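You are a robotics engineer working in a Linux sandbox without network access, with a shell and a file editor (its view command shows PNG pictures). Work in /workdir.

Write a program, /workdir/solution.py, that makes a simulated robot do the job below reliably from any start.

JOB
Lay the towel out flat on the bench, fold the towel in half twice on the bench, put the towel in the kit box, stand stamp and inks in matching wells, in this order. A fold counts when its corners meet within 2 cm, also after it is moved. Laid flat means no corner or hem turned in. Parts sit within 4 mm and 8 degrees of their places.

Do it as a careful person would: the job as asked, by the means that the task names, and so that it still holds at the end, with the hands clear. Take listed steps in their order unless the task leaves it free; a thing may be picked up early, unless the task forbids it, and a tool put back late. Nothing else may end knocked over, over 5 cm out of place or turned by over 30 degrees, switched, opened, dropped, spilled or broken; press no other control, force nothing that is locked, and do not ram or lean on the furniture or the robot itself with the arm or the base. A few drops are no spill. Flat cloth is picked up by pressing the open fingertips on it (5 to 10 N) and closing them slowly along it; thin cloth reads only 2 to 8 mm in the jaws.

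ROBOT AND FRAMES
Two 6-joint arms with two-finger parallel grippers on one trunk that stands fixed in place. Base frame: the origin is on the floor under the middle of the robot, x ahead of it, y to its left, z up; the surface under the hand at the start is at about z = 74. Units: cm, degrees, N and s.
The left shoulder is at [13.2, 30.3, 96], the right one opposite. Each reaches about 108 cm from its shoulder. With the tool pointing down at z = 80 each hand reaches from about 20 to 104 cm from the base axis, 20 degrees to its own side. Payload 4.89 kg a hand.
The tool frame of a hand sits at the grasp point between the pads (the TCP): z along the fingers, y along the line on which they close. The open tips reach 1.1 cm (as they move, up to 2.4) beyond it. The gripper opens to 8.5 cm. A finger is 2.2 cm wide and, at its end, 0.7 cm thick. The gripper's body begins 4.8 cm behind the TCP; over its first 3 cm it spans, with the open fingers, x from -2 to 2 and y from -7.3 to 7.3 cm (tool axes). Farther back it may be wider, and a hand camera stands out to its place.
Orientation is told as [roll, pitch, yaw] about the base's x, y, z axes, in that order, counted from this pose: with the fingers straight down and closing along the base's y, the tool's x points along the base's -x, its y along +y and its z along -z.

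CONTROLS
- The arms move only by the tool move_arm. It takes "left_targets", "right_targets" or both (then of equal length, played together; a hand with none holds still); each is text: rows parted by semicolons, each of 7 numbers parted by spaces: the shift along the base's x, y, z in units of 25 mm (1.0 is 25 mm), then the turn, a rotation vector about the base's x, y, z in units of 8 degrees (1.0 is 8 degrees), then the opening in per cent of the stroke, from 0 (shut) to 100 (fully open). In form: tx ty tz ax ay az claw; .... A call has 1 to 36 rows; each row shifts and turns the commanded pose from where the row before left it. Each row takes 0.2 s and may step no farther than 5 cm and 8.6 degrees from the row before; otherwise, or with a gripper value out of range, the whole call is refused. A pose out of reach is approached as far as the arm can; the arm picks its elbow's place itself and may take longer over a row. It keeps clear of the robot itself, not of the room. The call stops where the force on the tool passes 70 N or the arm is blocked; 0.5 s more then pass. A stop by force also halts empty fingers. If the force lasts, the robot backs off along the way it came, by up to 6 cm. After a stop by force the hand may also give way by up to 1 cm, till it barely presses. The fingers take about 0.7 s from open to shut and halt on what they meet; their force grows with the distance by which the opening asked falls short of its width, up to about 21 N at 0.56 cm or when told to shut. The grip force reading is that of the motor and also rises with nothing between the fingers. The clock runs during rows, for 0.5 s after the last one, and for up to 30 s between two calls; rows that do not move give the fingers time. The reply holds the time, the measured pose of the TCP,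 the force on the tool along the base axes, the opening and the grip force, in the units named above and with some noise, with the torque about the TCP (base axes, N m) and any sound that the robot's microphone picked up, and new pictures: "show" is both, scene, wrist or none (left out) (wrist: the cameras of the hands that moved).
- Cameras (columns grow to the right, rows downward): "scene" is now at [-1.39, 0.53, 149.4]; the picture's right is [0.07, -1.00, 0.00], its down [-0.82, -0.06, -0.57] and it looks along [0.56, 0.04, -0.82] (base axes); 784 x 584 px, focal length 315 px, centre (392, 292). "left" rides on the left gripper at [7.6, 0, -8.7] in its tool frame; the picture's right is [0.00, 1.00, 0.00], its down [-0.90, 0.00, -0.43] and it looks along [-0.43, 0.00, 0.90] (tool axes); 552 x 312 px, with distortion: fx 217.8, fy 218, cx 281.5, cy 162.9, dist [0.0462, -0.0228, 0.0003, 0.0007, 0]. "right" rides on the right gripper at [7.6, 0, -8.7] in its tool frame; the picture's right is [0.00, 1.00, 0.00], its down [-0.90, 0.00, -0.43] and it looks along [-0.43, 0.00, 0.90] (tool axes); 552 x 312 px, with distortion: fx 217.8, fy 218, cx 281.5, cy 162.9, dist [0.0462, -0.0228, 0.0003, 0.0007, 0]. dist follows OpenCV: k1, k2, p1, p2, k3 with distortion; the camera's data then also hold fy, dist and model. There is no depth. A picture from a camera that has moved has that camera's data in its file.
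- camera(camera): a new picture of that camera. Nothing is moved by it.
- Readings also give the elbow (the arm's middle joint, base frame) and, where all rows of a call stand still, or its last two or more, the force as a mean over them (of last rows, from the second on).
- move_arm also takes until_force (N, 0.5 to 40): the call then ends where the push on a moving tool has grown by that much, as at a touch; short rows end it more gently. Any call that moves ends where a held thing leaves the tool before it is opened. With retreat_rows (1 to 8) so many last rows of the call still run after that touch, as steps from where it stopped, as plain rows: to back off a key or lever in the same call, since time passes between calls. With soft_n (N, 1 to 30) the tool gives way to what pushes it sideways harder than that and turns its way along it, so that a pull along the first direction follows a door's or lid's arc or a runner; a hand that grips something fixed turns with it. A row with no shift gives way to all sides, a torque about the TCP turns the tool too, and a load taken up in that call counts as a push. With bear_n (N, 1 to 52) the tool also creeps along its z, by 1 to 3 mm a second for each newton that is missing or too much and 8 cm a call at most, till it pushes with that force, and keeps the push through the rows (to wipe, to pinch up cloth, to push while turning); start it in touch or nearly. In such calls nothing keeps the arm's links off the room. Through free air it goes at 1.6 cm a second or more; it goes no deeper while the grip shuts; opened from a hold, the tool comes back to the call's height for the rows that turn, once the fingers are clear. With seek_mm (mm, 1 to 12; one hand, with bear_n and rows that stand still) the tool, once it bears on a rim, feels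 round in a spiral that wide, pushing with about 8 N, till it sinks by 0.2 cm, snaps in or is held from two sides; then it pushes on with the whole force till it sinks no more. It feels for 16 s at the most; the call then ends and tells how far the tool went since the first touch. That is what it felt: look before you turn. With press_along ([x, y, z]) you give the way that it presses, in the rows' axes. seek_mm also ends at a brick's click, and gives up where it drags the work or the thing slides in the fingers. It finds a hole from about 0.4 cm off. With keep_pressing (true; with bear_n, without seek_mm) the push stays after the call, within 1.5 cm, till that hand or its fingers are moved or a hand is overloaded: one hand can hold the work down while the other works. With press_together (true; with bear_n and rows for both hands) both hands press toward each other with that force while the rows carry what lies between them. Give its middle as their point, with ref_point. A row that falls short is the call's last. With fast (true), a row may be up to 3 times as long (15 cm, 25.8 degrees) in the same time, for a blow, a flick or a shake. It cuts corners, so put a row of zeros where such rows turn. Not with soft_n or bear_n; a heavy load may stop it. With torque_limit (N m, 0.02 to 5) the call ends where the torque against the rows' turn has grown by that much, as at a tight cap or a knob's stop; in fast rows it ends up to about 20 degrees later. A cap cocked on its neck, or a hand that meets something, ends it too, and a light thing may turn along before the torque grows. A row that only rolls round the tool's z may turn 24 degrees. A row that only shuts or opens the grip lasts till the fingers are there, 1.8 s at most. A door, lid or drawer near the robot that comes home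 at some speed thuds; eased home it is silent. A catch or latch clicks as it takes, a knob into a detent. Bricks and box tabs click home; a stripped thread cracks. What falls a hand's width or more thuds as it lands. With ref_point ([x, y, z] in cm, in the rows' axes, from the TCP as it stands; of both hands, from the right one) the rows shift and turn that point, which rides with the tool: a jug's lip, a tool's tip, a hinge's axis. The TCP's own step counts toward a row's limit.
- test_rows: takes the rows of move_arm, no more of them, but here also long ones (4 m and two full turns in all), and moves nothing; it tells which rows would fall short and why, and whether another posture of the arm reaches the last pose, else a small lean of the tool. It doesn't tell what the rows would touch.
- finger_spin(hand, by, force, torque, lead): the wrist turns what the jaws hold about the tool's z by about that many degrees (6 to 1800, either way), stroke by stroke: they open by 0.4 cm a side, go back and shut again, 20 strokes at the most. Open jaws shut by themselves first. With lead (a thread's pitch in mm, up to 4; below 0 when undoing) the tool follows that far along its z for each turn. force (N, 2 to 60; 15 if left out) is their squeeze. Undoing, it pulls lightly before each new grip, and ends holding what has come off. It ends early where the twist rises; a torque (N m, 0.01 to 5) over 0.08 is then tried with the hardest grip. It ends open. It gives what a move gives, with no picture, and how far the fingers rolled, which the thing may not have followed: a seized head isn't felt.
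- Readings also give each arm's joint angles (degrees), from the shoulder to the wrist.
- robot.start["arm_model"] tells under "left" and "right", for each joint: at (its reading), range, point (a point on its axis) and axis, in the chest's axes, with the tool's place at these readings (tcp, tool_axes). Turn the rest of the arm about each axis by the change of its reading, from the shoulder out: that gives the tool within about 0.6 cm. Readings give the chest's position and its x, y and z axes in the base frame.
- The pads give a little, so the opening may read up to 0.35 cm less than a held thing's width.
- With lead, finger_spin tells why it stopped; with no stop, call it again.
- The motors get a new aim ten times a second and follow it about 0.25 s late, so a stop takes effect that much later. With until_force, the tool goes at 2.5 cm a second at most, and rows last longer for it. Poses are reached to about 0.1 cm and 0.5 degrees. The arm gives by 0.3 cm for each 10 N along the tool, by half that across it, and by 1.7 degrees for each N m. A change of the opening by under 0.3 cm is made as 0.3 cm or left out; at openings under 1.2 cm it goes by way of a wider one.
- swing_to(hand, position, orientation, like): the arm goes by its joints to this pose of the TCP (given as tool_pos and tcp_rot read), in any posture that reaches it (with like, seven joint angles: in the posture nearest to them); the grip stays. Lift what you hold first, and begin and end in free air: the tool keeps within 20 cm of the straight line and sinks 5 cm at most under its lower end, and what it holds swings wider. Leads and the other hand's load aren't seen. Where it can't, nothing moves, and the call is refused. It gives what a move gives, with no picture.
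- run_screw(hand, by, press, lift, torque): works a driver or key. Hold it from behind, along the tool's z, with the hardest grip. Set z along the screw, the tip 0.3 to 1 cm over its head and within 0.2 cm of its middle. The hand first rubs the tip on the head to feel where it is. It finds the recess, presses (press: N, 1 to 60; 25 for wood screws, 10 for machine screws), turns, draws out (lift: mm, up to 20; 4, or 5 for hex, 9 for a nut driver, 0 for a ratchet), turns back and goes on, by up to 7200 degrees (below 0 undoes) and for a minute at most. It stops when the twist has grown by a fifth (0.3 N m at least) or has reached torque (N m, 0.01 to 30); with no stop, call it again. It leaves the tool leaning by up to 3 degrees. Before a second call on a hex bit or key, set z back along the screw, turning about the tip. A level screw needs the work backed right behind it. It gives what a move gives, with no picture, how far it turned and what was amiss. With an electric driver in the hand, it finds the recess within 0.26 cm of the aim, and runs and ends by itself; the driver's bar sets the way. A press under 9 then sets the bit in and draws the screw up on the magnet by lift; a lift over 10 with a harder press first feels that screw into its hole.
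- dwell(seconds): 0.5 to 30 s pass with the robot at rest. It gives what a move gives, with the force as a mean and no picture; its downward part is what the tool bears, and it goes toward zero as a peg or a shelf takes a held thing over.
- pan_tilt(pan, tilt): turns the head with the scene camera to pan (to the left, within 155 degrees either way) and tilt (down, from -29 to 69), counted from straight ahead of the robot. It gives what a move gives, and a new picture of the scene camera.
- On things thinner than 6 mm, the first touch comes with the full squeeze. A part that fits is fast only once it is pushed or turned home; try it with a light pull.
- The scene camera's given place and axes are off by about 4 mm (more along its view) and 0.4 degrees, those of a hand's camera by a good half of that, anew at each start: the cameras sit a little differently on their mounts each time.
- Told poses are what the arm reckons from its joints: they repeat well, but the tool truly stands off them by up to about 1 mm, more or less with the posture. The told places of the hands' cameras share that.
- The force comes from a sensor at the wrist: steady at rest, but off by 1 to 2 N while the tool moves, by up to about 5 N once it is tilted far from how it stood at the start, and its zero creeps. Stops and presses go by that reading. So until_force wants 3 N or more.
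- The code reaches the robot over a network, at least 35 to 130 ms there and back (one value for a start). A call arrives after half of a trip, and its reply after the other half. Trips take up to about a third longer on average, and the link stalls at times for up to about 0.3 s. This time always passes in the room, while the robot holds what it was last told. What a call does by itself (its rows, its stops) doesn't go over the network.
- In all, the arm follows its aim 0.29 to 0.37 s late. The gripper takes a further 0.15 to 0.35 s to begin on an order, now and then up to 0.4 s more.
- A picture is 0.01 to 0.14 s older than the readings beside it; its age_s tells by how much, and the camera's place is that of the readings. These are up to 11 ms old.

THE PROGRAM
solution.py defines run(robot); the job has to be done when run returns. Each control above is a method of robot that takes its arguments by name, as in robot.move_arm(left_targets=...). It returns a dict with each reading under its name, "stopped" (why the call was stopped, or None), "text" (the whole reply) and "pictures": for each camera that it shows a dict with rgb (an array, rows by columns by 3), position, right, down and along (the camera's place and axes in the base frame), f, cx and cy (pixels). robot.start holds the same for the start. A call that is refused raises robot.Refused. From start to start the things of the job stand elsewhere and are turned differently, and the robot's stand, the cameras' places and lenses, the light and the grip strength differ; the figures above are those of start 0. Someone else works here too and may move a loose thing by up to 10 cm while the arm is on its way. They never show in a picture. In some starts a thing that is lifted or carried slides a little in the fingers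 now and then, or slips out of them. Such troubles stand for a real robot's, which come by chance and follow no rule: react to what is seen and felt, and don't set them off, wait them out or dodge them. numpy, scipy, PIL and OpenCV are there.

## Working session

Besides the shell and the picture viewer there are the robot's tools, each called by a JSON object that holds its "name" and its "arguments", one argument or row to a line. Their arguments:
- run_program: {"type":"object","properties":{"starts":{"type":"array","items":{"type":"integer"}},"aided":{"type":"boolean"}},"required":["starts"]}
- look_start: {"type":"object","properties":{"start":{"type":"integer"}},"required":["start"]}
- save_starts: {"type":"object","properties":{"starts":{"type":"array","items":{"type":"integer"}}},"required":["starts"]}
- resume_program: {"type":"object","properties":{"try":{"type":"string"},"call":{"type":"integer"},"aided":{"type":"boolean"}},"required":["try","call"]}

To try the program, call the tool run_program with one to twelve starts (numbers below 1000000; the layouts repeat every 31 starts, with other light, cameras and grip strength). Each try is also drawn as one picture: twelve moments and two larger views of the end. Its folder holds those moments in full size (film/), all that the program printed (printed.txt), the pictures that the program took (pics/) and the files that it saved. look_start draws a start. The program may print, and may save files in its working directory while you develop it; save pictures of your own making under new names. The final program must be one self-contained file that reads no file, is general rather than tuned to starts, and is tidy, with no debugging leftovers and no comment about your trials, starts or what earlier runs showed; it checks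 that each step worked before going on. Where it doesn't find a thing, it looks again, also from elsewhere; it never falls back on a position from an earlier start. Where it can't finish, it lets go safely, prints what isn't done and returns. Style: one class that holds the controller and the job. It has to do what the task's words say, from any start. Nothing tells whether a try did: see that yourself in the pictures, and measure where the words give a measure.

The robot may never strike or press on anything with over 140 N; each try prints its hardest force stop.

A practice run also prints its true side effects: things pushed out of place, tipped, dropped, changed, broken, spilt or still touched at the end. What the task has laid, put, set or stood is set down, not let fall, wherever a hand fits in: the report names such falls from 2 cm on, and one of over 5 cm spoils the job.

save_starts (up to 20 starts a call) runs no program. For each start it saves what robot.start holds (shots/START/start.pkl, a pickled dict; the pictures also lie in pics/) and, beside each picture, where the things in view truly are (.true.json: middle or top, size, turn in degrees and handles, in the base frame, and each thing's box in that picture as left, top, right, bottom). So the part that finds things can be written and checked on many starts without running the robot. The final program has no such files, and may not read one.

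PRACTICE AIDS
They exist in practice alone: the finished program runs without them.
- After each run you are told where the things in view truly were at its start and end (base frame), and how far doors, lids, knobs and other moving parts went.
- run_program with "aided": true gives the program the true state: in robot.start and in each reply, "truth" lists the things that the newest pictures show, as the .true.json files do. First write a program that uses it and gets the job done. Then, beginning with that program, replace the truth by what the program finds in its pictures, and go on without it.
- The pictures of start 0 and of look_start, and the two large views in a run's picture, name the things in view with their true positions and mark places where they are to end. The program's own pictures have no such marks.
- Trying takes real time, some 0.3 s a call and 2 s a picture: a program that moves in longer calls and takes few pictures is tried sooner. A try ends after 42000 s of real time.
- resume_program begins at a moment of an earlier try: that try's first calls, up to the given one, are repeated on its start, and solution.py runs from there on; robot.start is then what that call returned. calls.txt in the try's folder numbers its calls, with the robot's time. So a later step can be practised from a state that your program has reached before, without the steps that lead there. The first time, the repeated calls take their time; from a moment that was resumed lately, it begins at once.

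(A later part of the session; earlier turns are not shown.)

```bash
cd /workdir && ls runs/088_start25/pics | grep png | tr '\n' ' '; grep PLAN runs/088_start25/log.txt; sed -n 9,16p runs/088_start25/log.txt | cut -c1-220; rm -f tmp/a.png; python3 dev/ps.py 2 088_start25 $(ls runs/088_start25/pics | grep png | tail -5 | head -4 | cut -c1-3)
```

```text
139_left.png 140_scene.png 142_left.png 144_left.png 154_right.png 157_right.png 159_right.png 162_right.png 164_right.png 7 t280 r14 pick_up  l[63.7,12.8,81.0,-14.9,6.9,-1.8] F[-0.1,-0.2,-0.6] w4.65 r[76.3,9.5,81.0,165.5,-6.7,1.7] F[0.4,-0.1,0.2] w4.65 
8 t282 r14 pinch_ridge  l[63.7,12.8,76.5,-14.4,6.9,-1.8] F[-0.9,0.3,-0.3] w4.65 
9 t284 r19 pinch_ridge/settle  l[63.8,12.8,74.0,-14.4,6.9,-1.8] F[-0.3,-0.1,-0.3] w4.65 stopped in row 9 (left hand): the force on the tool changed by as much as was asked; the c
10 t295 r94 pinch_ridge/stroke  l[63.8,12.8,74.2,-14.4,6.7,-2.0] F[0.0,-0.5,10.3] w0.32 
11 t297 r102   l[63.7,12.8,77.8,-14.4,6.6,-2.0] F[-0.6,0.1,-2.2] w0.32 r[76.3,9.5,81.0,165.5,-6.7,1.8] F[0.5,-0.3,0.2] w8.05 
12 t299 r110   l[63.7,12.8,77.8,-14.4,6.6,-2.0] F[-0.5,0.3,-1.8] w0.32 r[76.2,9.5,75.3,165.5,-6.7,1.8] F[-0.2,-0.7,0.3] w8.05 
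13 t299 r111  right 
14 t302 r124 set_jaws  r[76.3,9.5,75.3,165.5,-6.7,1.7] F[-0.1,-0.4,0.8] w0.38 
```

View /workdir/tmp/a.png

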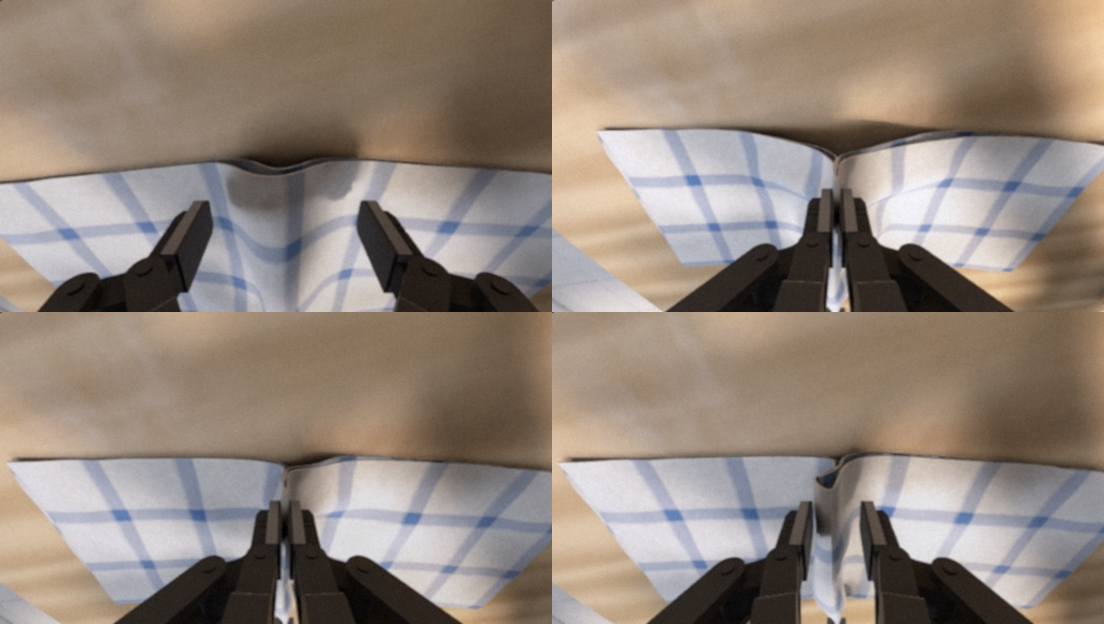

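```bash
cd /workdir && dev/v.sh "CREASE_BIAS[2]=0; VERB=1; OPS='first(); to(7); pic(); to(10); pic(); to(3); pic(); to(b=1.6); pic(); shut(); fly(); free()'"
```

```text
14:52:38
```

{"name": "resume_program", "arguments": {
  "try": "080_start25",
  "call": 110,
  "aided": true
}}

```text
start 25: the program ran to its end; ended at 328 s after 26 calls; force stops 0; side effects: none; picture: runs/089_start25/film.png
truly, at the start (base frame, cm): towel middle [76.7, 16.5, 76.3], its own corners [[73.8, 28.4, 74.1], [82.9, 17.0, 74.1], [65.1, 9.1, 74.1], [75.8, 28.2, 74.4]], 16% lying open; bench top [82.3, -39.5, 74.0], turned -90.0 degrees; kit box top [58.8, -31.2, 74.5], turned -90.0 degrees; dot stamp middle [60.2, -56.6, 77.6], turned 173.0 degrees; red ink pot middle [66.8, -57.3, 76.9], turned -97.0 degrees; yellow ink pot middle [53.7, -55.8, 76.9], turned -97.0 degrees; green ink pot middle [48.0, -56.3, 76.9], turned -50.0 degrees; blue ink pot middle [73.3, -58.1, 76.9], turned -97.0 degrees; kit box middle [58.8, -34.5, 75.8], turned -90.0 degrees; ink tray middle [60.2, -56.6, 74.5], turned -97.0 degrees
truly, at the end (base frame, cm): towel middle [60.1, 1.2, 74.4], its own corners [[69.8, 10.9, 74.6], [72.5, 9.0, 74.1], [72.6, 8.6, 74.7], [71.7, 6.1, 74.5]], 27% lying open; bench top [82.3, -39.5, 74.0], turned -90.0 degrees; kit box top [58.8, -31.2, 74.5], turned -90.0 degrees; dot stamp middle [60.2, -56.6, 77.6], turned 173.0 degrees; red ink pot middle [66.8, -57.3, 76.9], turned -97.0 degrees; yellow ink pot middle [53.7, -55.8, 76.9], turned -97.0 degrees; green ink pot middle [48.0, -56.3, 76.9], turned -50.0 degrees; blue ink pot middle [73.3, -58.1, 76.9], turned -97.0 degrees; kit box middle [58.8, -34.5, 75.8], turned -90.0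 degrees; ink tray middle [60.2, -56.6, 74.5], turned -97.0 degrees
start  7 x 24.2 23.9 23.3 23.3 y -0.1  0.1 -0.1 -0.3 top 0.9 4.65 4.65 
to     11 x 21.6 21.4 21.5 21.4 y  2.4  2.6  2.1  1.9 top 8.1 0.45 8.05 
to     13 x 19.3 19.1 19.1 19.0 y  3.1  3.3  2.9  2.7 top 11.5 0.45 8.05 
to     15 x 19.3 19.1 19.2 19.1 y  3.1  3.4  3.0  2.7 top 5.3 0.45 8.05 
to     17 x 19.3 19.1 19.2 19.1 y  3.1  3.4  3.0  2.7 top 5.3 0.45 8.05 
shut   19 x 18.9 18.8 19.4 19.4 y  2.7  3.0  3.0  2.8 top 5.5 0.45 1.19 
hang   21 r -0.6  0.1  0.2  0.3 t  1.0 -2.4  0.2  1.3 at 19.8 18.7 top 25.8 0.45 0.66 
laid   24 r -1.6  0.0  0.8  0.7 t  2.0 -3.0  0.3  0.7 at 19.2 18.8 z  0.4  0.5  0.0  0.5 gap 5.2/5.2 top 5.0 0.45 0.66 
free   26 r -1.6  0.0  0.9  0.7 t  2.0 -2.9  0.3  0.6 at 19.3 18.8 z  0.4  0.5  0.0  0.6 gap 5.2/5.2 top 2.1 1.85 1.75 
14:52:46 14:56:08
```

```bash
cd /workdir && cat > dev/lp.sh <<'E'
#!/bin/bash
# last N pictures of the newest run
cd /workdir; r=$(ls -t runs | head -1); rm -f tmp/a.png
python3 - $r $1 ${2:-0.75} <<'P'
import sys,glob,cv2,numpy as np
fs=[f for f in sorted(glob.glob(f'runs/{sys.argv[1]}/pics/*.png')) if 'scene' not in f][-int(sys.argv[2]):]; s=float(sys.argv[3])
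im=[cv2.resize(cv2.imread(f),None,fx=s,fy=s,interpolation=cv2.INTER_AREA) for f in fs]; im+=[0*im[0]]*(len(im)%2)
cv2.imwrite('tmp/a.png',np.vstack([np.hstack(im[i:i+2]) for i in range(0,len(im),2)]))
P
E
chmod +x dev/lp.sh; dev/lp.sh 4
```

```text
(no output)
```

View /workdir/tmp/a.png

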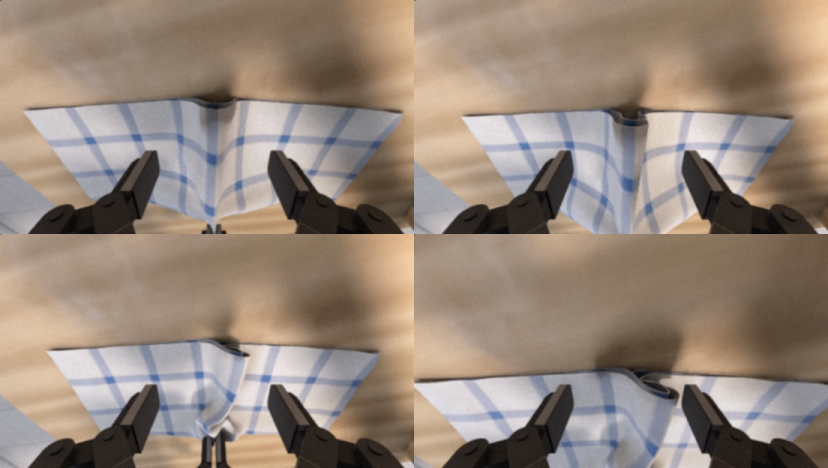

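```bash
cd /workdir && python3 - <<'E'
import sys; sys.path.insert(0,'dev')
from ed import *
sub('dev/r.py',"    def shut(op=0.)","""    def B(z,inb=1.2,lean=0): j.go({S.b:[j.shifted(S.P[S.b],-inb*hem,74+z)-[0,0,0,0,*lean*hem]]},step=2.)
    def shut(op=0.)""")
sub('dev/r.py',"hem=-j.leftward(way)","hem=j.leftward(way)")
sub('src/60_fold.py',"self.go({hand: [self.shifted(self.pose(hand), z=BENCH_Z + 6)] for hand in HANDS}, step=1.0)","""height = max(BENCH_Z + 6, *(self.pose(hand)[2] + 1 for hand in HANDS))
        self.go({hand: [self.shifted(grip.pose, z=height)] for hand, grip in plan.holds[0].items()}, step=1.0)""")
E
dev/v.sh "CREASE_BIAS[2]=0; VERB=1; OPS='first(); to(10,9); B(3.6); pic(); shut(); pic(); fly(); pic(); free(); pic()'"
```

```text
14:57:15
```

{"name": "resume_program", "arguments": {
  "try": "080_start25",
  "call": 110,
  "aided": true
}}

```text
start 25: the program ran to its end; ended at 317 s after 24 calls; force stops 0; side effects: none; picture: runs/090_start25/film.png
truly, at the start (base frame, cm): towel middle [76.7, 16.5, 76.3], its own corners [[73.8, 28.4, 74.1], [82.9, 17.0, 74.1], [65.1, 9.1, 74.1], [75.8, 28.2, 74.4]], 16% lying open; bench top [82.3, -39.5, 74.0], turned -90.0 degrees; kit box top [58.8, -31.2, 74.5], turned -90.0 degrees; dot stamp middle [60.2, -56.6, 77.6], turned 173.0 degrees; red ink pot middle [66.8, -57.3, 76.9], turned -97.0 degrees; yellow ink pot middle [53.7, -55.8, 76.9], turned -97.0 degrees; green ink pot middle [48.0, -56.3, 76.9], turned -50.0 degrees; blue ink pot middle [73.3, -58.1, 76.9], turned -97.0 degrees; kit box middle [58.8, -34.5, 75.8], turned -90.0 degrees; ink tray middle [60.2, -56.6, 74.5], turned -97.0 degrees
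truly, at the end (base frame, cm): towel middle [61.3, -0.4, 74.4], its own corners [[72.4, 7.2, 74.1], [72.9, 7.3, 74.1], [73.9, 6.7, 74.8], [72.8, 5.8, 74.2]], 26% lying open; bench top [82.3, -39.5, 74.0], turned -90.0 degrees; kit box top [58.8, -31.2, 74.5], turned -90.0 degrees; dot stamp middle [60.2, -56.6, 77.6], turned 173.0 degrees; red ink pot middle [66.8, -57.3, 76.9], turned -97.0 degrees; yellow ink pot middle [53.7, -55.8, 76.9], turned -97.0 degrees; green ink pot middle [48.0, -56.3, 76.9], turned -50.0 degrees; blue ink pot middle [73.3, -58.1, 76.9], turned -97.0 degrees; kit box middle [58.8, -34.5, 75.8], turned -90.0 degrees; ink tray middle [60.2, -56.6, 74.5], turned -97.0 degrees
start  7 x 24.2 23.9 23.3 23.3 y 17.3 17.1 17.3 17.5 top 0.9 4.65 4.65 
to     11 x 19.7 19.4 19.3 19.2 y 14.2 14.0 14.6 14.9 top 10.8 0.32 8.05 
shut   14 x 18.4 18.1 18.1 18.0 y 14.4 14.2 14.8 15.0 top 10.8 0.32 0.38 
hang   17 r -0.7 -0.2  0.1  0.9 t -1.4 -0.7 -0.5  2.6 at 18.4 18.3 top 27.0 0.32 0.38 
laid   20 r -0.8 -0.1  0.3  0.6 t  0.6 -0.8 -0.5  0.6 at 17.6 20.5 z  0.1  0.0  0.0  0.5 gap 1.6/1.7 top 6.0 0.32 0.38 
free   23 r -0.8 -0.2  0.3  0.7 t  0.6 -0.7 -0.5  0.6 at 17.8 20.5 z  0.1  0.0  0.0  0.7 gap 1.6/1.7 top 2.0 1.78 1.78 
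14:57:22 15:00:29
```

```bash
cd /workdir && dev/lp.sh 4
```

```text
(no output)
```

View /workdir/tmp/a.png

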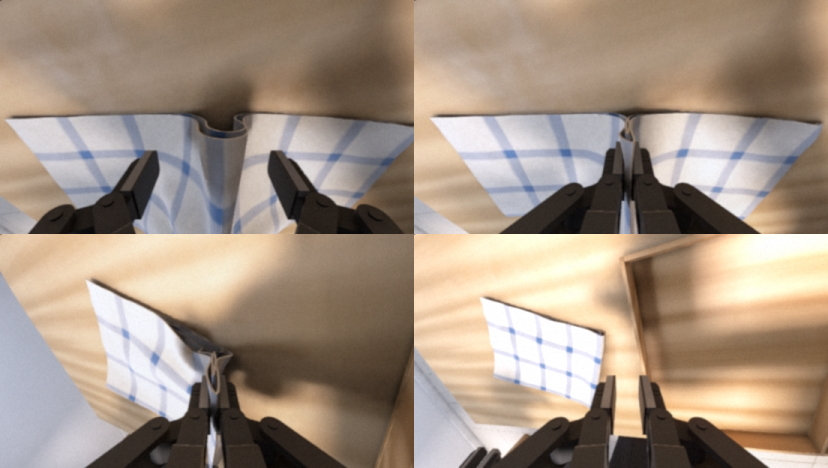

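```bash
cd /workdir && python3 tmp/pr.py 080 | cut -c1-170 | head -30; cat dev/ed.py
```

```text
080:1   top 1.6 l  P.46>.46 g1.1 g0.46 | lip 3.3
080:2   top 1.8 r  P.64>.24 P.32>.32 g0.4 | lip 4.3
080:5   top 1.8 r  P.55>.33 P.59>.33 P.33>.33 g1.08 g0.48 | lip 6.6
080:5   top 1.5 r  P.64>.35 P.53>.35 g0.4 | lip 3.9
080:6   top 1.9 r  P.4>.4 g0.36 | lip 2.6
080:6   top 1.6 r  P.84>.44 P.84>.56 g0.44 | lip 4.3
080:8   top 2.2 l  P.65>.31 P.37>.37 g0.48 | lip 4.5
080:8   top 2.5 l  P.37>.37 g0.41 | lip 2.8
080:11  top 1.4 l  P.34>.27 P.49>.46 g0.95 g0.8 g0.42 | lip 5.5
080:11  top 1.7 l  P.68>.42 g0.49 | lip 1.8
080:13  top 0.8 l  P.2>.2 P.35>.35 g0.4 | lip 4.0
080:13  top 1.3 l  P.55>.33 P.35>.35 g1.17 g1.12 g0.4 | lip 5.5
080:16  top 1.8 r  P.35>.35 g0.38 | lip 2.9
080:25  top 0.9 l  P.32>.32 g0.38 | lip 1.9
080:25  top 1.3 r  P.35>.35 g0.35 | lip 2.1
def sub(f,a,b):
    f='/workdir/src/'+f if '/' not in f else f
    s=open(f).read(); assert s.count(a)==1,(f,a,s.count(a)); open(f,'w').write(s.replace(a,b))
def method(f,name,new):
    import re
    f='/workdir/src/'+f; s=open(f).read()
    m=re.search(r'(    @staticmethod\n)?    def '+name+r'\(.*?\n(?=\n    (def |@|# ---)|\n*\Z)',s,re.S); assert m,name
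    rest=s[m.end():]
    open(f,'w').write(s[:m.start()]+(new.strip('\n')+'\n'+rest if new else rest[1:]))
```

```bash
cd /workdir && python3 - <<'E'
import sys; sys.path.insert(0,'dev')
from ed import *
F='60_fold.py'
sub('00_head.py',"RESTING_OPENING = 2.8\n","PAD_BITE, PAD_THICKNESS = 3.3, 0.4      # of the folded towel, in a pinch at its last crease\n")
sub('00_head.py',"RUCK_LIFT, RUCK_GRIPS = 3.9, (1.3, 1.5, 1.7)","RUCK_LIFT, RUCK_GRIP = 10.0, 4.2        # heights of the hands at a ruck's two ends")
sub('00_head.py',"CREASE_BIAS = {1: 0.3, 2: 0.5}              #","CREASE_BIAS = {1: 0.3, 2: 0.5, 4: 0.0}  #")
sub('00_head.py',"(0, 0, 0, 1.1, 30))","(0, 0, 0.27, -2.9, 30))")
method(F,'crease_at','''
    def crease_at(self, centre, heading, length, width, layers):
        """The line to lift a towel by, with the length that will hang from it.

        That is its middle line, or its last crease once it has four layers.
        """
        ahead, drop = (length / 2 - PAD_BITE, length - PAD_BITE) if layers == 4 else (0, (length - RIDGE_OPENING) / 2)
        return SimpleNamespace(middle=centre + ahead * self.toward(heading), heading=heading, layers=layers,
                               sense=int(layers == 4), span=width - 2 * GRIP_INSET, drop=drop)
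''')
method(F,'crease_after','''
    def crease_after(self, crease, berth):
        """The next line to lift the towel by, once it is halved onto a berth."""
        centre, long, wide = self.middle_on(crease, berth), crease.drop + 2.6, crease.span + 2 * GRIP_INSET
        if crease.layers == 1:
            return self.crease_at(centre, berth.heading + 90, wide, long, 2)
        return self.crease_at(centre, berth.heading, long, wide, 4)
''')
method(F,'fold_across','''
    def fold_across(self, crease):
        """Fold the strip in half.  Gives the crease to carry it by."""
        plan = self.plan_lift(crease)
        self.pick_up(plan, self.pinch_ruck)
        self.fly(plan, self.swing_down)
        self.release_ridge()
        return self.crease_of(self.inspect(PAD_LONG, PAD_SHORT, PAD_TOLERANCE), plan.berth.heading, 4)
''')
method(F,'check_pad','')
method(F,'box_towel','''
    def box_towel(self, crease):
        """Lift the folded towel by its last crease into the bay, and see that it lies inside."""
        plan = self.plan_lift(crease)
        self.pick_up(plan, self.pinch_crease)
        self.fly(plan, self.draw_down)
        self.release_ridge()
        self.find_box()
        shape = self.inspect(PAD_LONG, PAD_SHORT, PAD_TOLERANCE)
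        if self.depth_in_bay(shape.outline).min() < -1.0:
            raise RuntimeError("the towel hangs over the wall of the box")
''')
method(F,'add_sequel','')
method(F,'easiest_lift','''
    def easiest_lift(self, crease, budget, look_ahead):
        """The way to lift and lay a crease that is easiest, counting the lift to follow; or None."""
        best, firsts = None, self.holds_on(crease)
        for berth in self.berths_in_bay() if crease.layers == 4 else self.berths_on_bench(crease):
            for plan in self.flights(crease, berth, firsts, budget):
                if look_ahead and plan.cost < budget:
                    sequel = self.easiest_lift(self.crease_after(crease, berth), min(budget - plan.cost, 25.0), False)
                    plan.cost += sequel.cost if sequel else 25.0
                if plan.cost < budget:
                    best, budget = plan, 0.9 * plan.cost - 0.3
        return best
''')
sub(F,"self.easiest_lift(crease, self.holds_on(crease), 60.0)","self.easiest_lift(crease, 60.0, crease.layers < 4)")
method(F,'ease_jaws','''
    def pinch_crease(self, poses, way):
        """Pin all four layers down with one finger, and sweep the crease up to it with the other."""
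        opening = PAD_BITE + 1.0
        roll = self.roll_over(PAD_THICKNESS, opening)
        poses = {hand: pose + [*opening / 2 * way, 0, 0, *-roll * way] for hand, pose in poses.items()}
        self.go({hand: [self.shifted(pose, z=BENCH_Z + 3)] for hand, pose in poses.items()}, opening=opening)
        self.settle(poses)
        self.stroke(dict.fromkeys(poses, way), 0.0, RIDGE_FORCE, (4, 9, 3), PAD_THICKNESS)
''')
method(F,'pinch_ruck','''
    def pinch_ruck(self, poses, way):
        """Pinch up both layers of a halved towel.

        At the hems a pinch would take the upper layer only.  So the folded side is lifted first,
        which raises a narrow ruck in both, and the other hand shuts on that.
        """
        across = self.leftward(way)
        first, second = sorted(HANDS, key=lambda hand: poses[hand][:2] @ across)
        self.opening[second] = 8.0
        for more in (0.6, 1.0, 1.4):
            self.pinch_ridge({first: self.shifted(poses[first], -0.3 * across)}, way, RIDGE_OPENING + more)
            self.lift([first], 3.0, step=1.0)
            if self.width(first) > FOURFOLD:
                break
        self.go({hand: [self.shifted(self.pose(hand), z=BENCH_Z + RUCK_LIFT)] for hand in HANDS}, step=1.0)
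        self.go({second: [self.shifted(poses[second], -1.5 * across, BENCH_Z + RUCK_GRIP)]}, step=2.0)
        self.set_jaws([second], 0.0)
''')
sub('00_head.py',"FOURFOLD = (0.28, 0.8)          # jaws between these widths clamp four layers","FOURFOLD = 0.285                # jaws wider than this hold four layers")
E
cat > dev/gaps.py <<'E'

Dev.phase=''; STRIP_TOLERANCE=PAD_TOLERANCE=9; Dev.inner=None
F_=lambda v:' '.join('%4.1f'%x for x in v)
def C_(j): return np.array(j.truth['towel']['own_corners'])
def K_(j,tag):
    if 'towel' not in j.truth: return
    k=C_(j); p=j.plan; c=p.crease
    if j.phase=='f1':
        w=j.toward(p.berth.heading); A=np.array([[*w,0],[*j.leftward(w),0],[0,0,1]]); D=(k[::-1]-k)[j.inner]; s=str(r1(D@A.T)).replace(' ',''); D=D[None]
    else:
        k=k[j.order]; D=k[:,None]-k[None]; m=(j.pose('left')+j.pose('right'))/2
        if tag=='hang': u=j.unit((j.pose('left')-m)[:2]); q=np.c_[m[2]-k[:,2],abs((k[:,:2]-m[:2])@u)+8.6]
        else:
            o,w=(c.middle,j.toward(c.heading)) if tag in('pin','start') else (p.berth.end,j.toward(p.berth.heading)); q=abs((k[:,:2]-o)@np.c_[w,j.leftward(w)])+[0,8.6]
        d=q-q.mean(0); s='r %s t %s at %s'%(F_(d@[.81,.59]),F_(d@[-.59,.81]),F_(q.mean(0)))+(' z '+F_(k[:,2]-74.1) if tag!='hang' else '')
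    log('>> K',j.phase+'.'+tag,j.n,s,'| %.1f/%.1f'%(np.linalg.norm(D[...,:2],axis=2).max(),np.linalg.norm(D,axis=2).max()),'| top',round(j.truth['towel']['top_z']-74,1),'w',*[j.width(h) for h in HANDS])
def around(name,pre=None,post=None):
    f=getattr(Dev,name)
    def wrapper(self,*a,**k):
        if pre: pre(self,*a)
        r=f(self,*a,**k)
        if post: post(self,r,*a)
        return r
    setattr(Dev,name,wrapper)
I_=lambda v:str(np.round(v).astype(int).tolist()).replace(' ','')
def _pick(j,p,grasp):
    c=p.crease; j.phase={1:'f1',2:'f2',4:'bx'}[c.layers]; j.plan=p; j.leg=0; H=p.holds
    log('>> PLAN %s>%s c%.1f sense %d/%d span %.1f drop %.1f'%(r1([*c.middle,c.heading]),I_([*p.berth.end,p.berth.heading]),p.cost,p.sense,c.sense,c.span,c.drop),*[I_([H[0][h].turn,H[0][h].lean,H[-1][h].lean,H[-1][h].tilt]) for h in HANDS])
    if 'towel' in j.truth:
        j.picture('scene'); under=(C_(j)[:,:2]-c.middle)@j.toward(c.heading)*p.sense>0
        if c.layers==1: j.inner=under
        if c.layers==2: j.order=[int(np.argmax((j.inner==i)&(under==b))) for i,b in((0,1),(1,1),(1,0),(0,0))]; K_(j,'start')
around('pick_up',_pick,lambda j,*a:j.phase!='f1' and K_(j,'pin'))
def _post(j,*a):
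    if j.phase in('f2','bx') and j.leg==0: K_(j,'hang')
    j.leg=1
around('carry',None,_post)
def _seen(j,s,*a):
    K_(j,'see'); b=j.box_round(s); j.keep('shape%03d'%j.n,dict(tag=j.phase,outline=s.outline,cut=s.cut,truth=j.truth.get('towel'),end=j.plan.berth.end,heading=j.plan.berth.heading))
    if b: log('>> V',j.phase,j.n,'sides',F_(b.sides),'miss',F_(b.missing),'stray %.1f'%b.stray,'area %.0f'%s.area,'cut',s.cut.sum(),*(['depth %.1f'%j.depth_in_bay(s.outline).min()] if j.phase=='bx' else []))
around('inspect',None,_seen)
def folds(j,shape):
    j.call('pan_tilt',pan=j.heading(j.site.centre+j.box.centre),tilt=48.)
    j.box_towel(j.fold_across(j.fold_lengthwise(shape))); log('>> BOXED',j.n,round(j.state['time']))
E
cp dev/r.py tmp/r_ruck.py; cat > dev/r.py <<'E'

OPS='j.box_towel(j.fold_across(strip()))'
_log=log
def log(*a):
    _log(*a)
    if str(a[0])[:4] in('>> K','>> V','>> P'): print(' '.join(map(str,a))[3:])
@resumed
def run(j):
    j.limit=5000; T0=time.time(); j.picture('scene'); j.towel_near=np.array(j.truth['towel']['centre'][:2])
    def strip():
        shape=j.find_towel(); j.inner=np.isin(range(4),INNER[j.key]); return j.crease_of(shape,j.heading(shape.centre-C_(j)[:,:2].mean(0))+90,2)
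    exec(OPS,dict(globals(),**locals()))
INNER={'080_start25:110': [0, 1], '080_start13:276': [2, 3], '080_start11:119': [0, 1], '080_start5:112': [0, 1]}
E
dev/v.sh ""
```

```text
15:01:23
```

{"name": "resume_program", "arguments": {
  "try": "080_start25",
  "call": 110,
  "aided": true
}}

```text
start 25: the program ran to its end; ended at 407 s after 48 calls; force stops 0; side effects: none; picture: runs/091_start25/film.png
truly, at the start (base frame, cm): towel middle [76.7, 16.5, 76.3], its own corners [[73.8, 28.4, 74.1], [82.9, 17.0, 74.1], [65.1, 9.1, 74.1], [75.8, 28.2, 74.4]], 16% lying open; bench top [82.3, -39.5, 74.0], turned -90.0 degrees; kit box top [58.8, -31.2, 74.5], turned -90.0 degrees; dot stamp middle [60.2, -56.6, 77.6], turned 173.0 degrees; red ink pot middle [66.8, -57.3, 76.9], turned -97.0 degrees; yellow ink pot middle [53.7, -55.8, 76.9], turned -97.0 degrees; green ink pot middle [48.0, -56.3, 76.9], turned -50.0 degrees; blue ink pot middle [73.3, -58.1, 76.9], turned -97.0 degrees; kit box middle [58.8, -34.5, 75.8], turned -90.0 degrees; ink tray middle [60.2, -56.6, 74.5], turned -97.0 degrees
truly, at the end (base frame, cm): towel middle [59.5, -32.7, 74.8], its own corners [[49.8, -41.0, 74.9], [47.0, -40.8, 75.5], [47.4, -41.4, 74.6], [50.0, -41.3, 75.0]], 27% lying open; bench top [82.3, -39.5, 74.0], turned -90.0 degrees; kit box top [58.8, -31.2, 74.5], turned -90.0 degrees; dot stamp middle [60.2, -56.6, 77.6], turned 173.0 degrees; red ink pot middle [66.8, -57.3, 76.9], turned -97.0 degrees; yellow ink pot middle [53.7, -55.8, 76.9], turned -97.0 degrees; green ink pot middle [48.0, -56.3, 76.9], turned -50.0 degrees; blue ink pot middle [73.3, -58.1, 76.9], turned -97.0 degrees; kit box middle [58.8, -34.5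, 75.8], turned -90.0 degrees; ink tray middle [60.2, -56.6, 74.5], turned -97.0 degrees
PLAN [69.9, 10.7, 255.6]>[57,22,91] c2.1 sense -1/0 span 13.0 drop 21.8 [90,7,7,-30] [-90,-7,-7,0]
K f2.start 6 r -0.2 -0.3  0.1  0.4 t  0.4  0.2 -0.3 -0.3 at 23.7 17.3 z  0.4  0.0  0.0  0.0 | 47.5/47.5 | top 0.9 w 8.5 1.75
K f2.pin 19 r -0.2 -0.1 -0.0  0.3 t  0.5  0.1 -0.3 -0.4 at 16.6 11.9 z  0.3  0.0  0.0  0.0 | 33.5/33.5 | top 13.2 w 0.45 0.49
K f2.hang 21 r  2.1  1.0 -1.0 -2.1 t -0.2 -1.7  1.4  0.5 at 18.7 15.3 | 5.7/6.9 | top 27.7 w 0.45 0.49
K f2.see 31 r  1.1  0.7 -0.8 -1.0 t -1.0 -2.1  1.4  1.8 at 17.1 18.2 z  0.0  1.2  0.0  0.1 | 4.2/4.3 | top 2.3 w 8.5 1.78
V f2 31 sides 17.3 24.6 17.9 25.2 miss  0.2  1.0  0.8  1.9 stray 1.4 area 438 cut 0
PLAN [55.7, 24.4, 99.1]>[70,-31,0] c2.0 sense 1/1 span 13.1 drop 21.6 [-90,-14,-14,0] [90,7,7,0]
K bx.pin 38 r  0.9  0.3 -0.5 -0.6 t -1.2 -2.1  1.5  1.8 at 21.0 16.7 z  0.0  1.2  0.0  0.1 | 4.0/4.1 | top 2.4 w 0.63 0.63
K bx.hang 41 r  1.3  1.0 -1.1 -1.2 t -0.5 -1.4  0.6  1.2 at 22.1 17.4 | 5.6/6.4 | top 28.6 w 0.56 0.49
K bx.see 48 r  1.1  1.1 -1.1 -1.1 t -0.5 -1.2  0.6  1.0 at 21.3 18.3 z  0.5  1.4  0.8  0.9 | 3.0/3.1 | top 2.3 w 1.85 8.5
V bx 48 sides 25.9 18.0 26.0 17.9 miss  0.4  0.6  0.7  0.1 stray 0.5 area 472 cut 0 depth 0.2
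```

```bash
cd /workdir && cat > tmp/q.py <<'E'
import sys,glob,re,json,numpy as np
sys.path.insert(0,'dev'); from t5 import recs
out={1:[],2:[]}
for f in sorted(glob.glob('runs/0[678]*_start*/log.txt')):
    T=open(f).read()
    if '>> K f1.hang' not in T: continue
    R={r[0]:r for r in recs(f[:-8])}; strokes=[]
    for l in T.split('\n'):
        if 'pinch_ridge/stroke' in l: strokes.append(int(l.split()[0]))
        m=re.match(r'>> K f(\d).hang (\d+)',l)
        if m and strokes:
            n0,cnt=strokes[0],len(strokes); strokes=[]; n=int(m[2]); ph=int(m[1])
            if cnt>1 or 'towel' not in R[n0-4][3]: continue
            K=np.array(R[n0-4][3]['towel']['own_corners']); H=np.array(R[n][3]['towel']['own_corners'])
            for h in('left','right'):
                st=R[n0][2]
                if st[h+'_grip_width']>1.5: continue
                from scipy.spatial.transform import Rotation
                tip=lambda st:st[h+'_tool_pos']+Rotation.from_euler('xyz',st[h+'_tcp_rot'],degrees=True).apply([0,0,-2.4])
                p,q=tip(st),tip(R[n][2])
                if ph==1: a,b=min(((0,3),(1,2)),key=lambda ab:np.linalg.norm(K[list(ab)].mean(0)-p)); A,B,HA,HB=K[a],K[b],H[a],H[b]
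                else: A,B,HA,HB=K[[0,3]].mean(0),K[[1,2]].mean(0),H[[0,3]].mean(0),H[[1,2]].mean(0)
                L=np.linalg.norm(A-B); e=(p-(A+B)/2)@(B-A)/L; s=(np.linalg.norm(HA-q)-np.linalg.norm(HB-q))/2/(1 if ph==1 else .81)
                if L>(33.9 if ph==1 else 46.5): out[ph].append((round(e,2),round(s,2),st[h+'_grip_width']))
for ph in out: print(ph,len(out[ph]),' '.join('%.1f>%.1f'%x[:2] for x in sorted(out[ph])))
E
python3 tmp/q.py
```

```text
1 58 -0.7>-0.1 -0.7>-0.2 -0.6>0.0 -0.6>-0.2 -0.6>0.0 -0.6>-0.1 -0.5>-0.1 -0.5>0.1 -0.5>0.1 -0.5>-0.2 -0.5>0.1 -0.4>-0.1 -0.3>-0.1 -0.3>-0.1 -0.3>-0.3 -0.3>-0.0 -0.3>0.1 -0.3>-0.1 -0.2>-0.1 -0.2>-0.0 -0.2>0.1 -0.0>-0.1 0.0>-0.1 0.1>-0.1 0.1>0.3 0.1>-0.2 0.1>-0.1 0.1>0.1 0.2>0.2 0.2>-0.1 0.2>0.1 0.2>0.3 0.2>-0.3 0.2>0.1 0.3>-0.0 0.3>0.0 0.4>-0.0 0.4>0.1 0.4>0.0 0.4>-0.0 0.4>0.3 0.5>0.4 0.5>0.2 0.5>-0.1 0.5>0.1 0.5>0.1 0.5>-0.1 0.6>0.5 0.6>0.2 0.6>0.8 0.6>0.3 0.7>0.1 0.7>0.0 0.7>0.3 0.7>0.0 0.8>0.1 0.8>0.1 0.9>0.8
2 19 -0.9>-1.1 -0.6>-0.1 -0.5>0.1 -0.5>0.0 -0.4>0.0 -0.4>-0.2 -0.4>-0.5 -0.3>-0.3 -0.2>0.1 -0.2>-0.5 -0.1>-0.2 0.0>0.0 0.0>-0.3 0.1>-0.4 0.1>0.7 0.2>1.4 0.4>0.1 0.5>0.3 0.6>0.7
```

```bash
cd /workdir && python3 - <<'E'
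import sys,re; sys.path.insert(0,'dev')
from ed import *
F='60_fold.py'
s=open('src/00_head.py').read(); s=re.sub(r'CREASE_BIAS.*\n','',s); open('src/00_head.py','w').write(s)
sub(F,"""        way = self.toward(plan.crease.heading)
        stands = {hand: self.shifted(grip.pose, -plan.sense * CREASE_BIAS[plan.crease.layers] * way)
                  for hand, grip in plan.holds[0].items()}
""","""        stands = {hand: grip.pose for hand, grip in plan.holds[0].items()}
""")
sub(F,"grasp(stands, way)","grasp(stands, self.toward(plan.crease.heading))")
E
dev/v.sh ""
```

```text
15:09:44
```

{"name": "resume_program", "arguments": {
  "try": "080_start25",
  "call": 110,
  "aided": true
}}

```text
start 25: the program ran to its end; ended at 360 s after 35 calls; force stops 0; side effects: towel is still touched; picture: runs/092_start25/film.png
truly, at the start (base frame, cm): towel middle [76.7, 16.5, 76.3], its own corners [[73.8, 28.4, 74.1], [82.9, 17.0, 74.1], [65.1, 9.1, 74.1], [75.8, 28.2, 74.4]], 16% lying open; bench top [82.3, -39.5, 74.0], turned -90.0 degrees; kit box top [58.8, -31.2, 74.5], turned -90.0 degrees; dot stamp middle [60.2, -56.6, 77.6], turned 173.0 degrees; red ink pot middle [66.8, -57.3, 76.9], turned -97.0 degrees; yellow ink pot middle [53.7, -55.8, 76.9], turned -97.0 degrees; green ink pot middle [48.0, -56.3, 76.9], turned -50.0 degrees; blue ink pot middle [73.3, -58.1, 76.9], turned -97.0 degrees; kit box middle [58.8, -34.5, 75.8], turned -90.0 degrees; ink tray middle [60.2, -56.6, 74.5], turned -97.0 degrees
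truly, at the end (base frame, cm): towel middle [58.4, 14.1, 74.8], its own corners [[65.9, 0.7, 74.1], [66.9, 4.1, 74.5], [68.2, 7.2, 74.1], [69.8, 5.6, 74.1]], 27% lying open; kit box top [58.8, -31.2, 74.5], turned -90.0 degrees; dot stamp middle [60.2, -56.6, 77.6], turned 173.0 degrees; red ink pot middle [66.8, -57.3, 76.9], turned -97.0 degrees; yellow ink pot middle [53.7, -55.8, 76.9], turned -97.0 degrees; green ink pot middle [48.0, -56.3, 76.9], turned -50.0 degrees; blue ink pot middle [73.3, -58.1, 76.9], turned -97.0 degrees
PLAN [69.9, 10.7, 255.6]>[57,22,91] c2.1 sense -1/0 span 13.0 drop 21.8 [90,7,7,-30] [-90,-7,-7,0]
K f2.start 6 r -0.2 -0.3  0.1  0.4 t  0.4  0.2 -0.3 -0.3 at 23.7 17.3 z  0.4  0.0  0.0  0.0 | 47.5/47.5 | top 0.9 w 8.5 1.75
K f2.pin 15 r -0.8 -0.8  0.6  1.0 t  0.8  0.5 -0.7 -0.6 at 17.5 13.8 z  0.2  0.0  0.0  0.0 | 35.2/35.2 | top 11.6 w 0.32 0.77
K f2.hang 17 r -0.8 -0.3  1.1  0.0 t  0.8 -0.1 -3.4  2.7 at 20.0 18.1 | 6.4/6.5 | top 27.3 w 0.28 0.77
K f2.see 27 r -2.0 -0.3  1.9  0.5 t  2.2 -0.8 -3.6  2.2 at 18.5 19.0 z  0.0  0.4  0.0  0.0 | 7.0/7.0 | top 3.6 w 8.47 1.85
V f2 27 sides 17.2 25.7 19.6 27.7 miss  0.7  0.6  0.1  4.2 stray 3.2 area 482 cut 0
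PLAN [56.6, 23.8, 99.4]>[48,-31,180] c2.1 sense 1/1 span 13.9 drop 23.4 [90,7,7,0] [-90,-14,-14,0]
K bx.pin 34 r -1.7 -0.4  1.3  0.8 t  2.4 -0.7 -3.8  2.1 at 21.0 16.3 z  0.0  0.4  0.0  0.0 | 6.9/6.9 | top 2.4 w 0.35 0.03
EXC w 5 (right hand): the held thing left the tool; the commanded pose is now the measured one
```

```bash
cd /workdir && cat tmp/fk.sh; ls tmp/*.py | tr '\n' ' '; sed -n '/def choose_site/,/def on_site/p' src/30_survey.py; for s in 16 18 22; do grep '@site\|>> PLAN\|>> ERR\|K f1.see' runs/080_start$s/log.txt | cut -c1-150; done
```

```text
cd /workdir; dev/build.sh dev/harness.py dev/gaps.py dev/x.py && (OMP_NUM_THREADS=1 timeout 560 python3 tmp/fake.py $1 > tmp/f1.txt 2>&1 & OMP_NUM_THREADS=1 timeout 560 python3 tmp/fake.py $2 > tmp/f2.txt 2>&1; wait; cat tmp/f1.txt tmp/f2.txt | cut -c1-220)
tmp/bh.py tmp/c.py tmp/ch2.py tmp/ch3.py tmp/chain.py tmp/d.py tmp/dm.py tmp/e.py tmp/e1.py tmp/e2.py tmp/e3.py tmp/e4.py tmp/e46.py tmp/e46b.py tmp/e49.py tmp/eb.py tmp/f.py tmp/f1t.py tmp/f2.py tmp/fake.py tmp/feas.py tmp/fh.py tmp/fk3.py tmp/fl.py tmp/g.py tmp/gh.py tmp/gl.py tmp/i.py tmp/ir.py tmp/k.py tmp/lg.py tmp/p.py tmp/pc.py tmp/pr.py tmp/ps.py tmp/pw.py tmp/q.py tmp/r_landing.py tmp/r_nip.py tmp/r_open.py tmp/r_pat.py tmp/r_ruck.py tmp/rt.py tmp/s.py tmp/sw.py tmp/t22.py tmp/t29.py tmp/three.py tmp/two.py tmp/two2.py tmp/why.py tmp/x.py tmp/z.py tmp/z2.py tmp/z3.py     def choose_site(self):
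        """The free part of the bench where both hands get at the spread towel best."""
        centres = self.bench.grid.points[::2, ::2, :2].reshape(-1, 2)
        centres = centres[np.minimum(self.clearance(centres), self.on_bench(centres)) > 16]
        if not len(centres):
            raise RuntimeError("there is no room to spread the towel")
        best = None
        for angle in range(-45, 46, 5):
            ahead, left = self.toward(angle), self.toward(angle + 90)
            outline = centres[:, None] + PATCH * [TOWEL_LONG, TOWEL_SHORT] @ [left, ahead]
            margins = [self.clearance(outline).min(axis=1) - 1.5,
                       self.on_bench(outline).min(axis=1) - 3.5,
                       self.bench.depth - (outline @ self.bench.back).max(axis=1) - 7.0]
            for hand in HANDS:
                side = centres + SIDE[hand] * (TOWEL_LONG / 2 - 1) * left
                near, far = (side + way * (TOWEL_SHORT / 2 - 1) * ahead for way in (-1, 1))
                x, y = (near - self.arms[hand].base[:2]).T
                margins += [self.clearance(near) - 4.0, 31 + 29 * SIDE[hand] * np.arctan2(y, x)]
                margins += [0.6 * (103.0 - np.linalg.norm(corner - self.arms[hand].base[:2], axis=1))
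                            for corner in (near, far)]
            score = -np.exp(-0.6 * np.array(margins)).sum(axis=0) - 1e-4 * abs(angle)
            if best is None or score.max() > best.score:
                best = SimpleNamespace(score=score.max(), centre=centres[score.argmax()],
                                       ahead=ahead, left=left, angle=float(angle))
        return best

    def on_site(self, ahead, left):
>> @site [88.  4.] 0.0
>> PLAN [89.0, 4.4, 2.2]>[75,-2,-178] c11.6 sense -1/0 span 42.6 drop 14.7 [-90][0,0,0,0,0,0,0][0,0,-1,-3,-3,-2,-3] [-90][0,0,0,0,0,0,0][0,0,-2,-3,-3,
>> K f1.see 127 [[-15.3,-23.5,0.0],[-15.7,23.7,0.0],[-13.8,24.7,0.7],[-15.3,-22.4,1.0]] | 2.2/2.3 | top 1.7 w 8.48 1.82
>> ERR 127 the two hands can't carry the towel from where it lies
>> PLAN [89.1, 3.9, -1.4]>[75,2,-181] c13.0 sense -1/0 span 43.1 drop 14.7 [-90][0,0,0,0,0,0,0][0,0,-1,-3,-3,-2,-3] [-90][0,0,0,0,0,0,0][0,0,-1,-3,-3,
>> K f1.see 216 [[-15.4,-23.9,0.7],[-15.5,23.4,0.4],[-15.3,23.6,0.0],[-15.3,-23.6,0.2]] | 0.3/0.6 | top 0.9 w 8.48 1.82
>> ERR 216 the two hands can't carry the towel from where it lies
>> PLAN [88.6, 4.1, -0.7]>[93,-14,-31] c19.5 sense 1/0 span 42.9 drop 14.8 [-90][0,0,0,0,0,0,0][0,0,0,0,0,-1,-4] [-90][0,0,0,0,0,0,0][0,0,0,0,0,1,2]
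>> K f1.see 292 [[-14.4,23.9,0.0],[-15.2,-22.8,1.0],[-15.3,-23.4,0.0],[-13.0,24.3,0.0]] | 1.5/1.5 | top 1.8 w 8.51 1.82
>> PLAN [87.6, -10.2, 57.8]>[74,-14,13] c7.1 sense 1/1 span 13.4 drop 21.6 [-90][-21,-21,-21,-21,-21,-21,-21,-21,-21][0,0,0,0,0,0,0,1,3] [90][-7,-7,-7
>> PLAN [73.5, -13.5, 12.8]>[60,29,0] c2.4 sense 1/1 span 13.4 drop 21.6 [-90][-21,-21,-21,-21,-21,-21,-21,-21,-21,-21,-21][3,1,0,0,0,0,1,1,0,0,0] [90
>> ERR 324 the towel hangs over the wall of the box
>> @site [87.  4.] 0.0
>> PLAN [88.3, 4.7, 0.5]>[74,-2,-180] c9.1 sense -1/0 span 42.5 drop 14.6 [-90][0,0,0,0,0,0,0][0,0,-1,-3,-3,-2,-3] [-90][0,0,0,0,0,0,0][0,0,-1,-3,-3,-
>> K f1.see 128 [[-15.4,23.7,0.0],[-15.3,-23.6,0.0],[-15.6,-24.2,0.9],[-15.5,22.9,0.6]] | 0.8/1.1 | top 1.2 w 8.53 1.8
>> ERR 128 the two hands can't carry the towel from where it lies
>> PLAN [87.9, 4.7, 0.2]>[74,-2,-180] c6.4 sense -1/0 span 42.3 drop 14.9 [-90][0,0,0,0,0,0,0][0,0,-1,-3,-3,-2,-3] [-90][0,0,0,0,0,0,0][0,0,-1,-3,-3,-
>> K f1.see 223 [[-15.6,23.8,0.7],[-15.6,-23.6,0.0],[-15.4,-23.8,0.0],[-15.5,23.7,0.0]] | 0.3/0.7 | top 0.9 w 8.53 1.76
>> ERR 223 the two hands can't carry the towel from where it lies
>> @site [90. -1.] 0.0
>> PLAN [91.6, -0.2, 2.7]>[75,-3,-177] c27.7 sense -1/0 span 42.9 drop 14.8 [-90][0,0,0,0,0,0][0,0,-3,-3,-2,-1] [-90][0,0,0,0,0,0][0,-1,-3,-3,-2,-3]
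>> K f1.see 104 [[-15.0,-23.8,0.0],[-15.2,23.5,0.0],[-15.3,24.0,0.1],[-15.0,-23.3,0.5]] | 0.5/0.7 | top 1.3 w 8.51 1.76
>> ERR 104 the two hands can't carry the towel from where it lies
```

```bash
cd /workdir && cat >> dev/r.py <<'E'
RUCK=''; OFF=0
def _ruck(j,P,way):
    if not RUCK: return KitJob.pinch_ruck(j,P,way)
    hem=j.leftward(way); a,b=sorted(HANDS,key=lambda h:P[h][:2]@hem); P={h:j.shifted(p,OFF*way) for h,p in P.items()}
    def K(tag): k=C_(j)[j.order][:,:2]-(P[a]+P[b])[:2]/2; print(tag,j.n,'x',F_(abs(k@way)),'y',F_(k@hem+8.6),'top %.1f'%(j.truth['towel']['top_z']-74),j.width(a),j.width(b))
    def first(op=4.6): j.pinch_ridge({a:P[a]},way,op); K('first')
    def both(op=4.6): j.pinch_ridge(P,way,op); K('both')
    def to(za,zb,inb=0,op=None):
        if op: j.set_jaws([b],op)
        j.go({a:[j.shifted(P[a],z=74+za)],b:[j.shifted(P[b],-inb*hem,74+zb)]},step=1.2); K('to')
    def shut(): j.set_jaws([b],0.); K('shut')
    def pic(): j.picture(b)
    exec(RUCK,dict(globals(),**locals()))
Dev.pinch_ruck=_ruck
def quick(j,c): p=j.plan_lift(c); j.pick_up(p,j.pinch_ruck); j.fly(p,j.swing_down); j.release_ridge(); K_(j,'see')
E
dev/v.sh "OPS='quick(j,strip())'; RUCK='both(); to(3,2); pic(); to(10,5,1.3); pic(); to(10,5,1.3,4.); pic(); to(10,3.5,1.6); pic(); shut()'"
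```

```text
15:16:35
```

{"name": "resume_program", "arguments": {
  "try": "080_start25",
  "call": 110,
  "aided": true
}}

```text
start 25: the program ran to its end; ended at 330 s after 29 calls; force stops 0; side effects: none; picture: runs/093_start25/film.png
truly, at the start (base frame, cm): towel middle [76.7, 16.5, 76.3], its own corners [[73.8, 28.4, 74.1], [82.9, 17.0, 74.1], [65.1, 9.1, 74.1], [75.8, 28.2, 74.4]], 16% lying open; bench top [82.3, -39.5, 74.0], turned -90.0 degrees; kit box top [58.8, -31.2, 74.5], turned -90.0 degrees; dot stamp middle [60.2, -56.6, 77.6], turned 173.0 degrees; red ink pot middle [66.8, -57.3, 76.9], turned -97.0 degrees; yellow ink pot middle [53.7, -55.8, 76.9], turned -97.0 degrees; green ink pot middle [48.0, -56.3, 76.9], turned -50.0 degrees; blue ink pot middle [73.3, -58.1, 76.9], turned -97.0 degrees; kit box middle [58.8, -34.5, 75.8], turned -90.0 degrees; ink tray middle [60.2, -56.6, 74.5], turned -97.0 degrees
truly, at the end (base frame, cm): towel middle [59.9, 14.6, 74.6], its own corners [[70.0, 5.0, 74.2], [69.3, 4.7, 74.1], [69.3, 7.6, 74.1], [70.0, 5.3, 74.9]], 25% lying open; bench top [82.3, -39.5, 74.0], turned -90.0 degrees; kit box top [58.8, -31.2, 74.5], turned -90.0 degrees; dot stamp middle [60.2, -56.6, 77.6], turned 173.0 degrees; red ink pot middle [66.8, -57.3, 76.9], turned -97.0 degrees; yellow ink pot middle [53.7, -55.8, 76.9], turned -97.0 degrees; green ink pot middle [48.0, -56.3, 76.9], turned -50.0 degrees; blue ink pot middle [73.3, -58.1, 76.9], turned -97.0 degrees
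PLAN [69.9, 10.7, 255.6]>[57,22,91] c2.1 sense -1/0 span 13.0 drop 21.8 [90,7,7,-30] [-90,-7,-7,0]
K f2.start 6 r -0.2 -0.3  0.1  0.4 t  0.4  0.2 -0.3 -0.3 at 23.7 17.3 z  0.4  0.0  0.0  0.0 | 47.5/47.5 | top 0.9 w 8.5 1.75
both 12 x 21.3 21.6 22.1 22.4 y 17.6 17.3 17.2 17.4 top 1.8 0.77 1.08
to 13 x 21.2 21.4 21.8 22.0 y 17.6 17.3 17.0 17.2 top 4.2 0.38 1.05
to 15 x 18.2 18.4 18.8 19.1 y 16.1 15.8 14.5 14.7 top 11.5 0.38 1.05
to 18 x 17.8 18.2 18.7 18.9 y 16.0 15.7 14.3 14.5 top 11.5 0.38 4.03
to 20 x 17.8 18.2 18.7 18.9 y 16.0 15.7 14.3 14.5 top 11.5 0.38 4.03
shut 22 x 17.8 18.2 18.2 18.4 y 16.0 15.7 14.2 14.4 top 11.5 0.38 0.38
K f2.pin 22 r  0.3  0.4 -0.5 -0.2 t  0.9  0.5 -0.7 -0.7 at 18.1 15.1 z  0.3  0.0  0.0  0.0 | 36.6/36.6 | top 11.5 w 0.38 0.38
K f2.hang 24 r  0.4  0.4  0.3 -1.0 t  0.8 -0.9  0.7 -0.6 at 19.2 16.7 | 2.9/2.9 | top 27.3 w 0.38 0.38
K f2.see 29 r -1.8  0.6  0.7  0.5 t  0.9 -0.8 -0.1  0.1 at 17.0 21.1 z  0.0  0.0  0.1  0.8 | 2.9/2.9 | top 1.9 w 1.78 1.78
```

```bash
cd /workdir && dev/lp.sh 4
```

```text
(no output)
```

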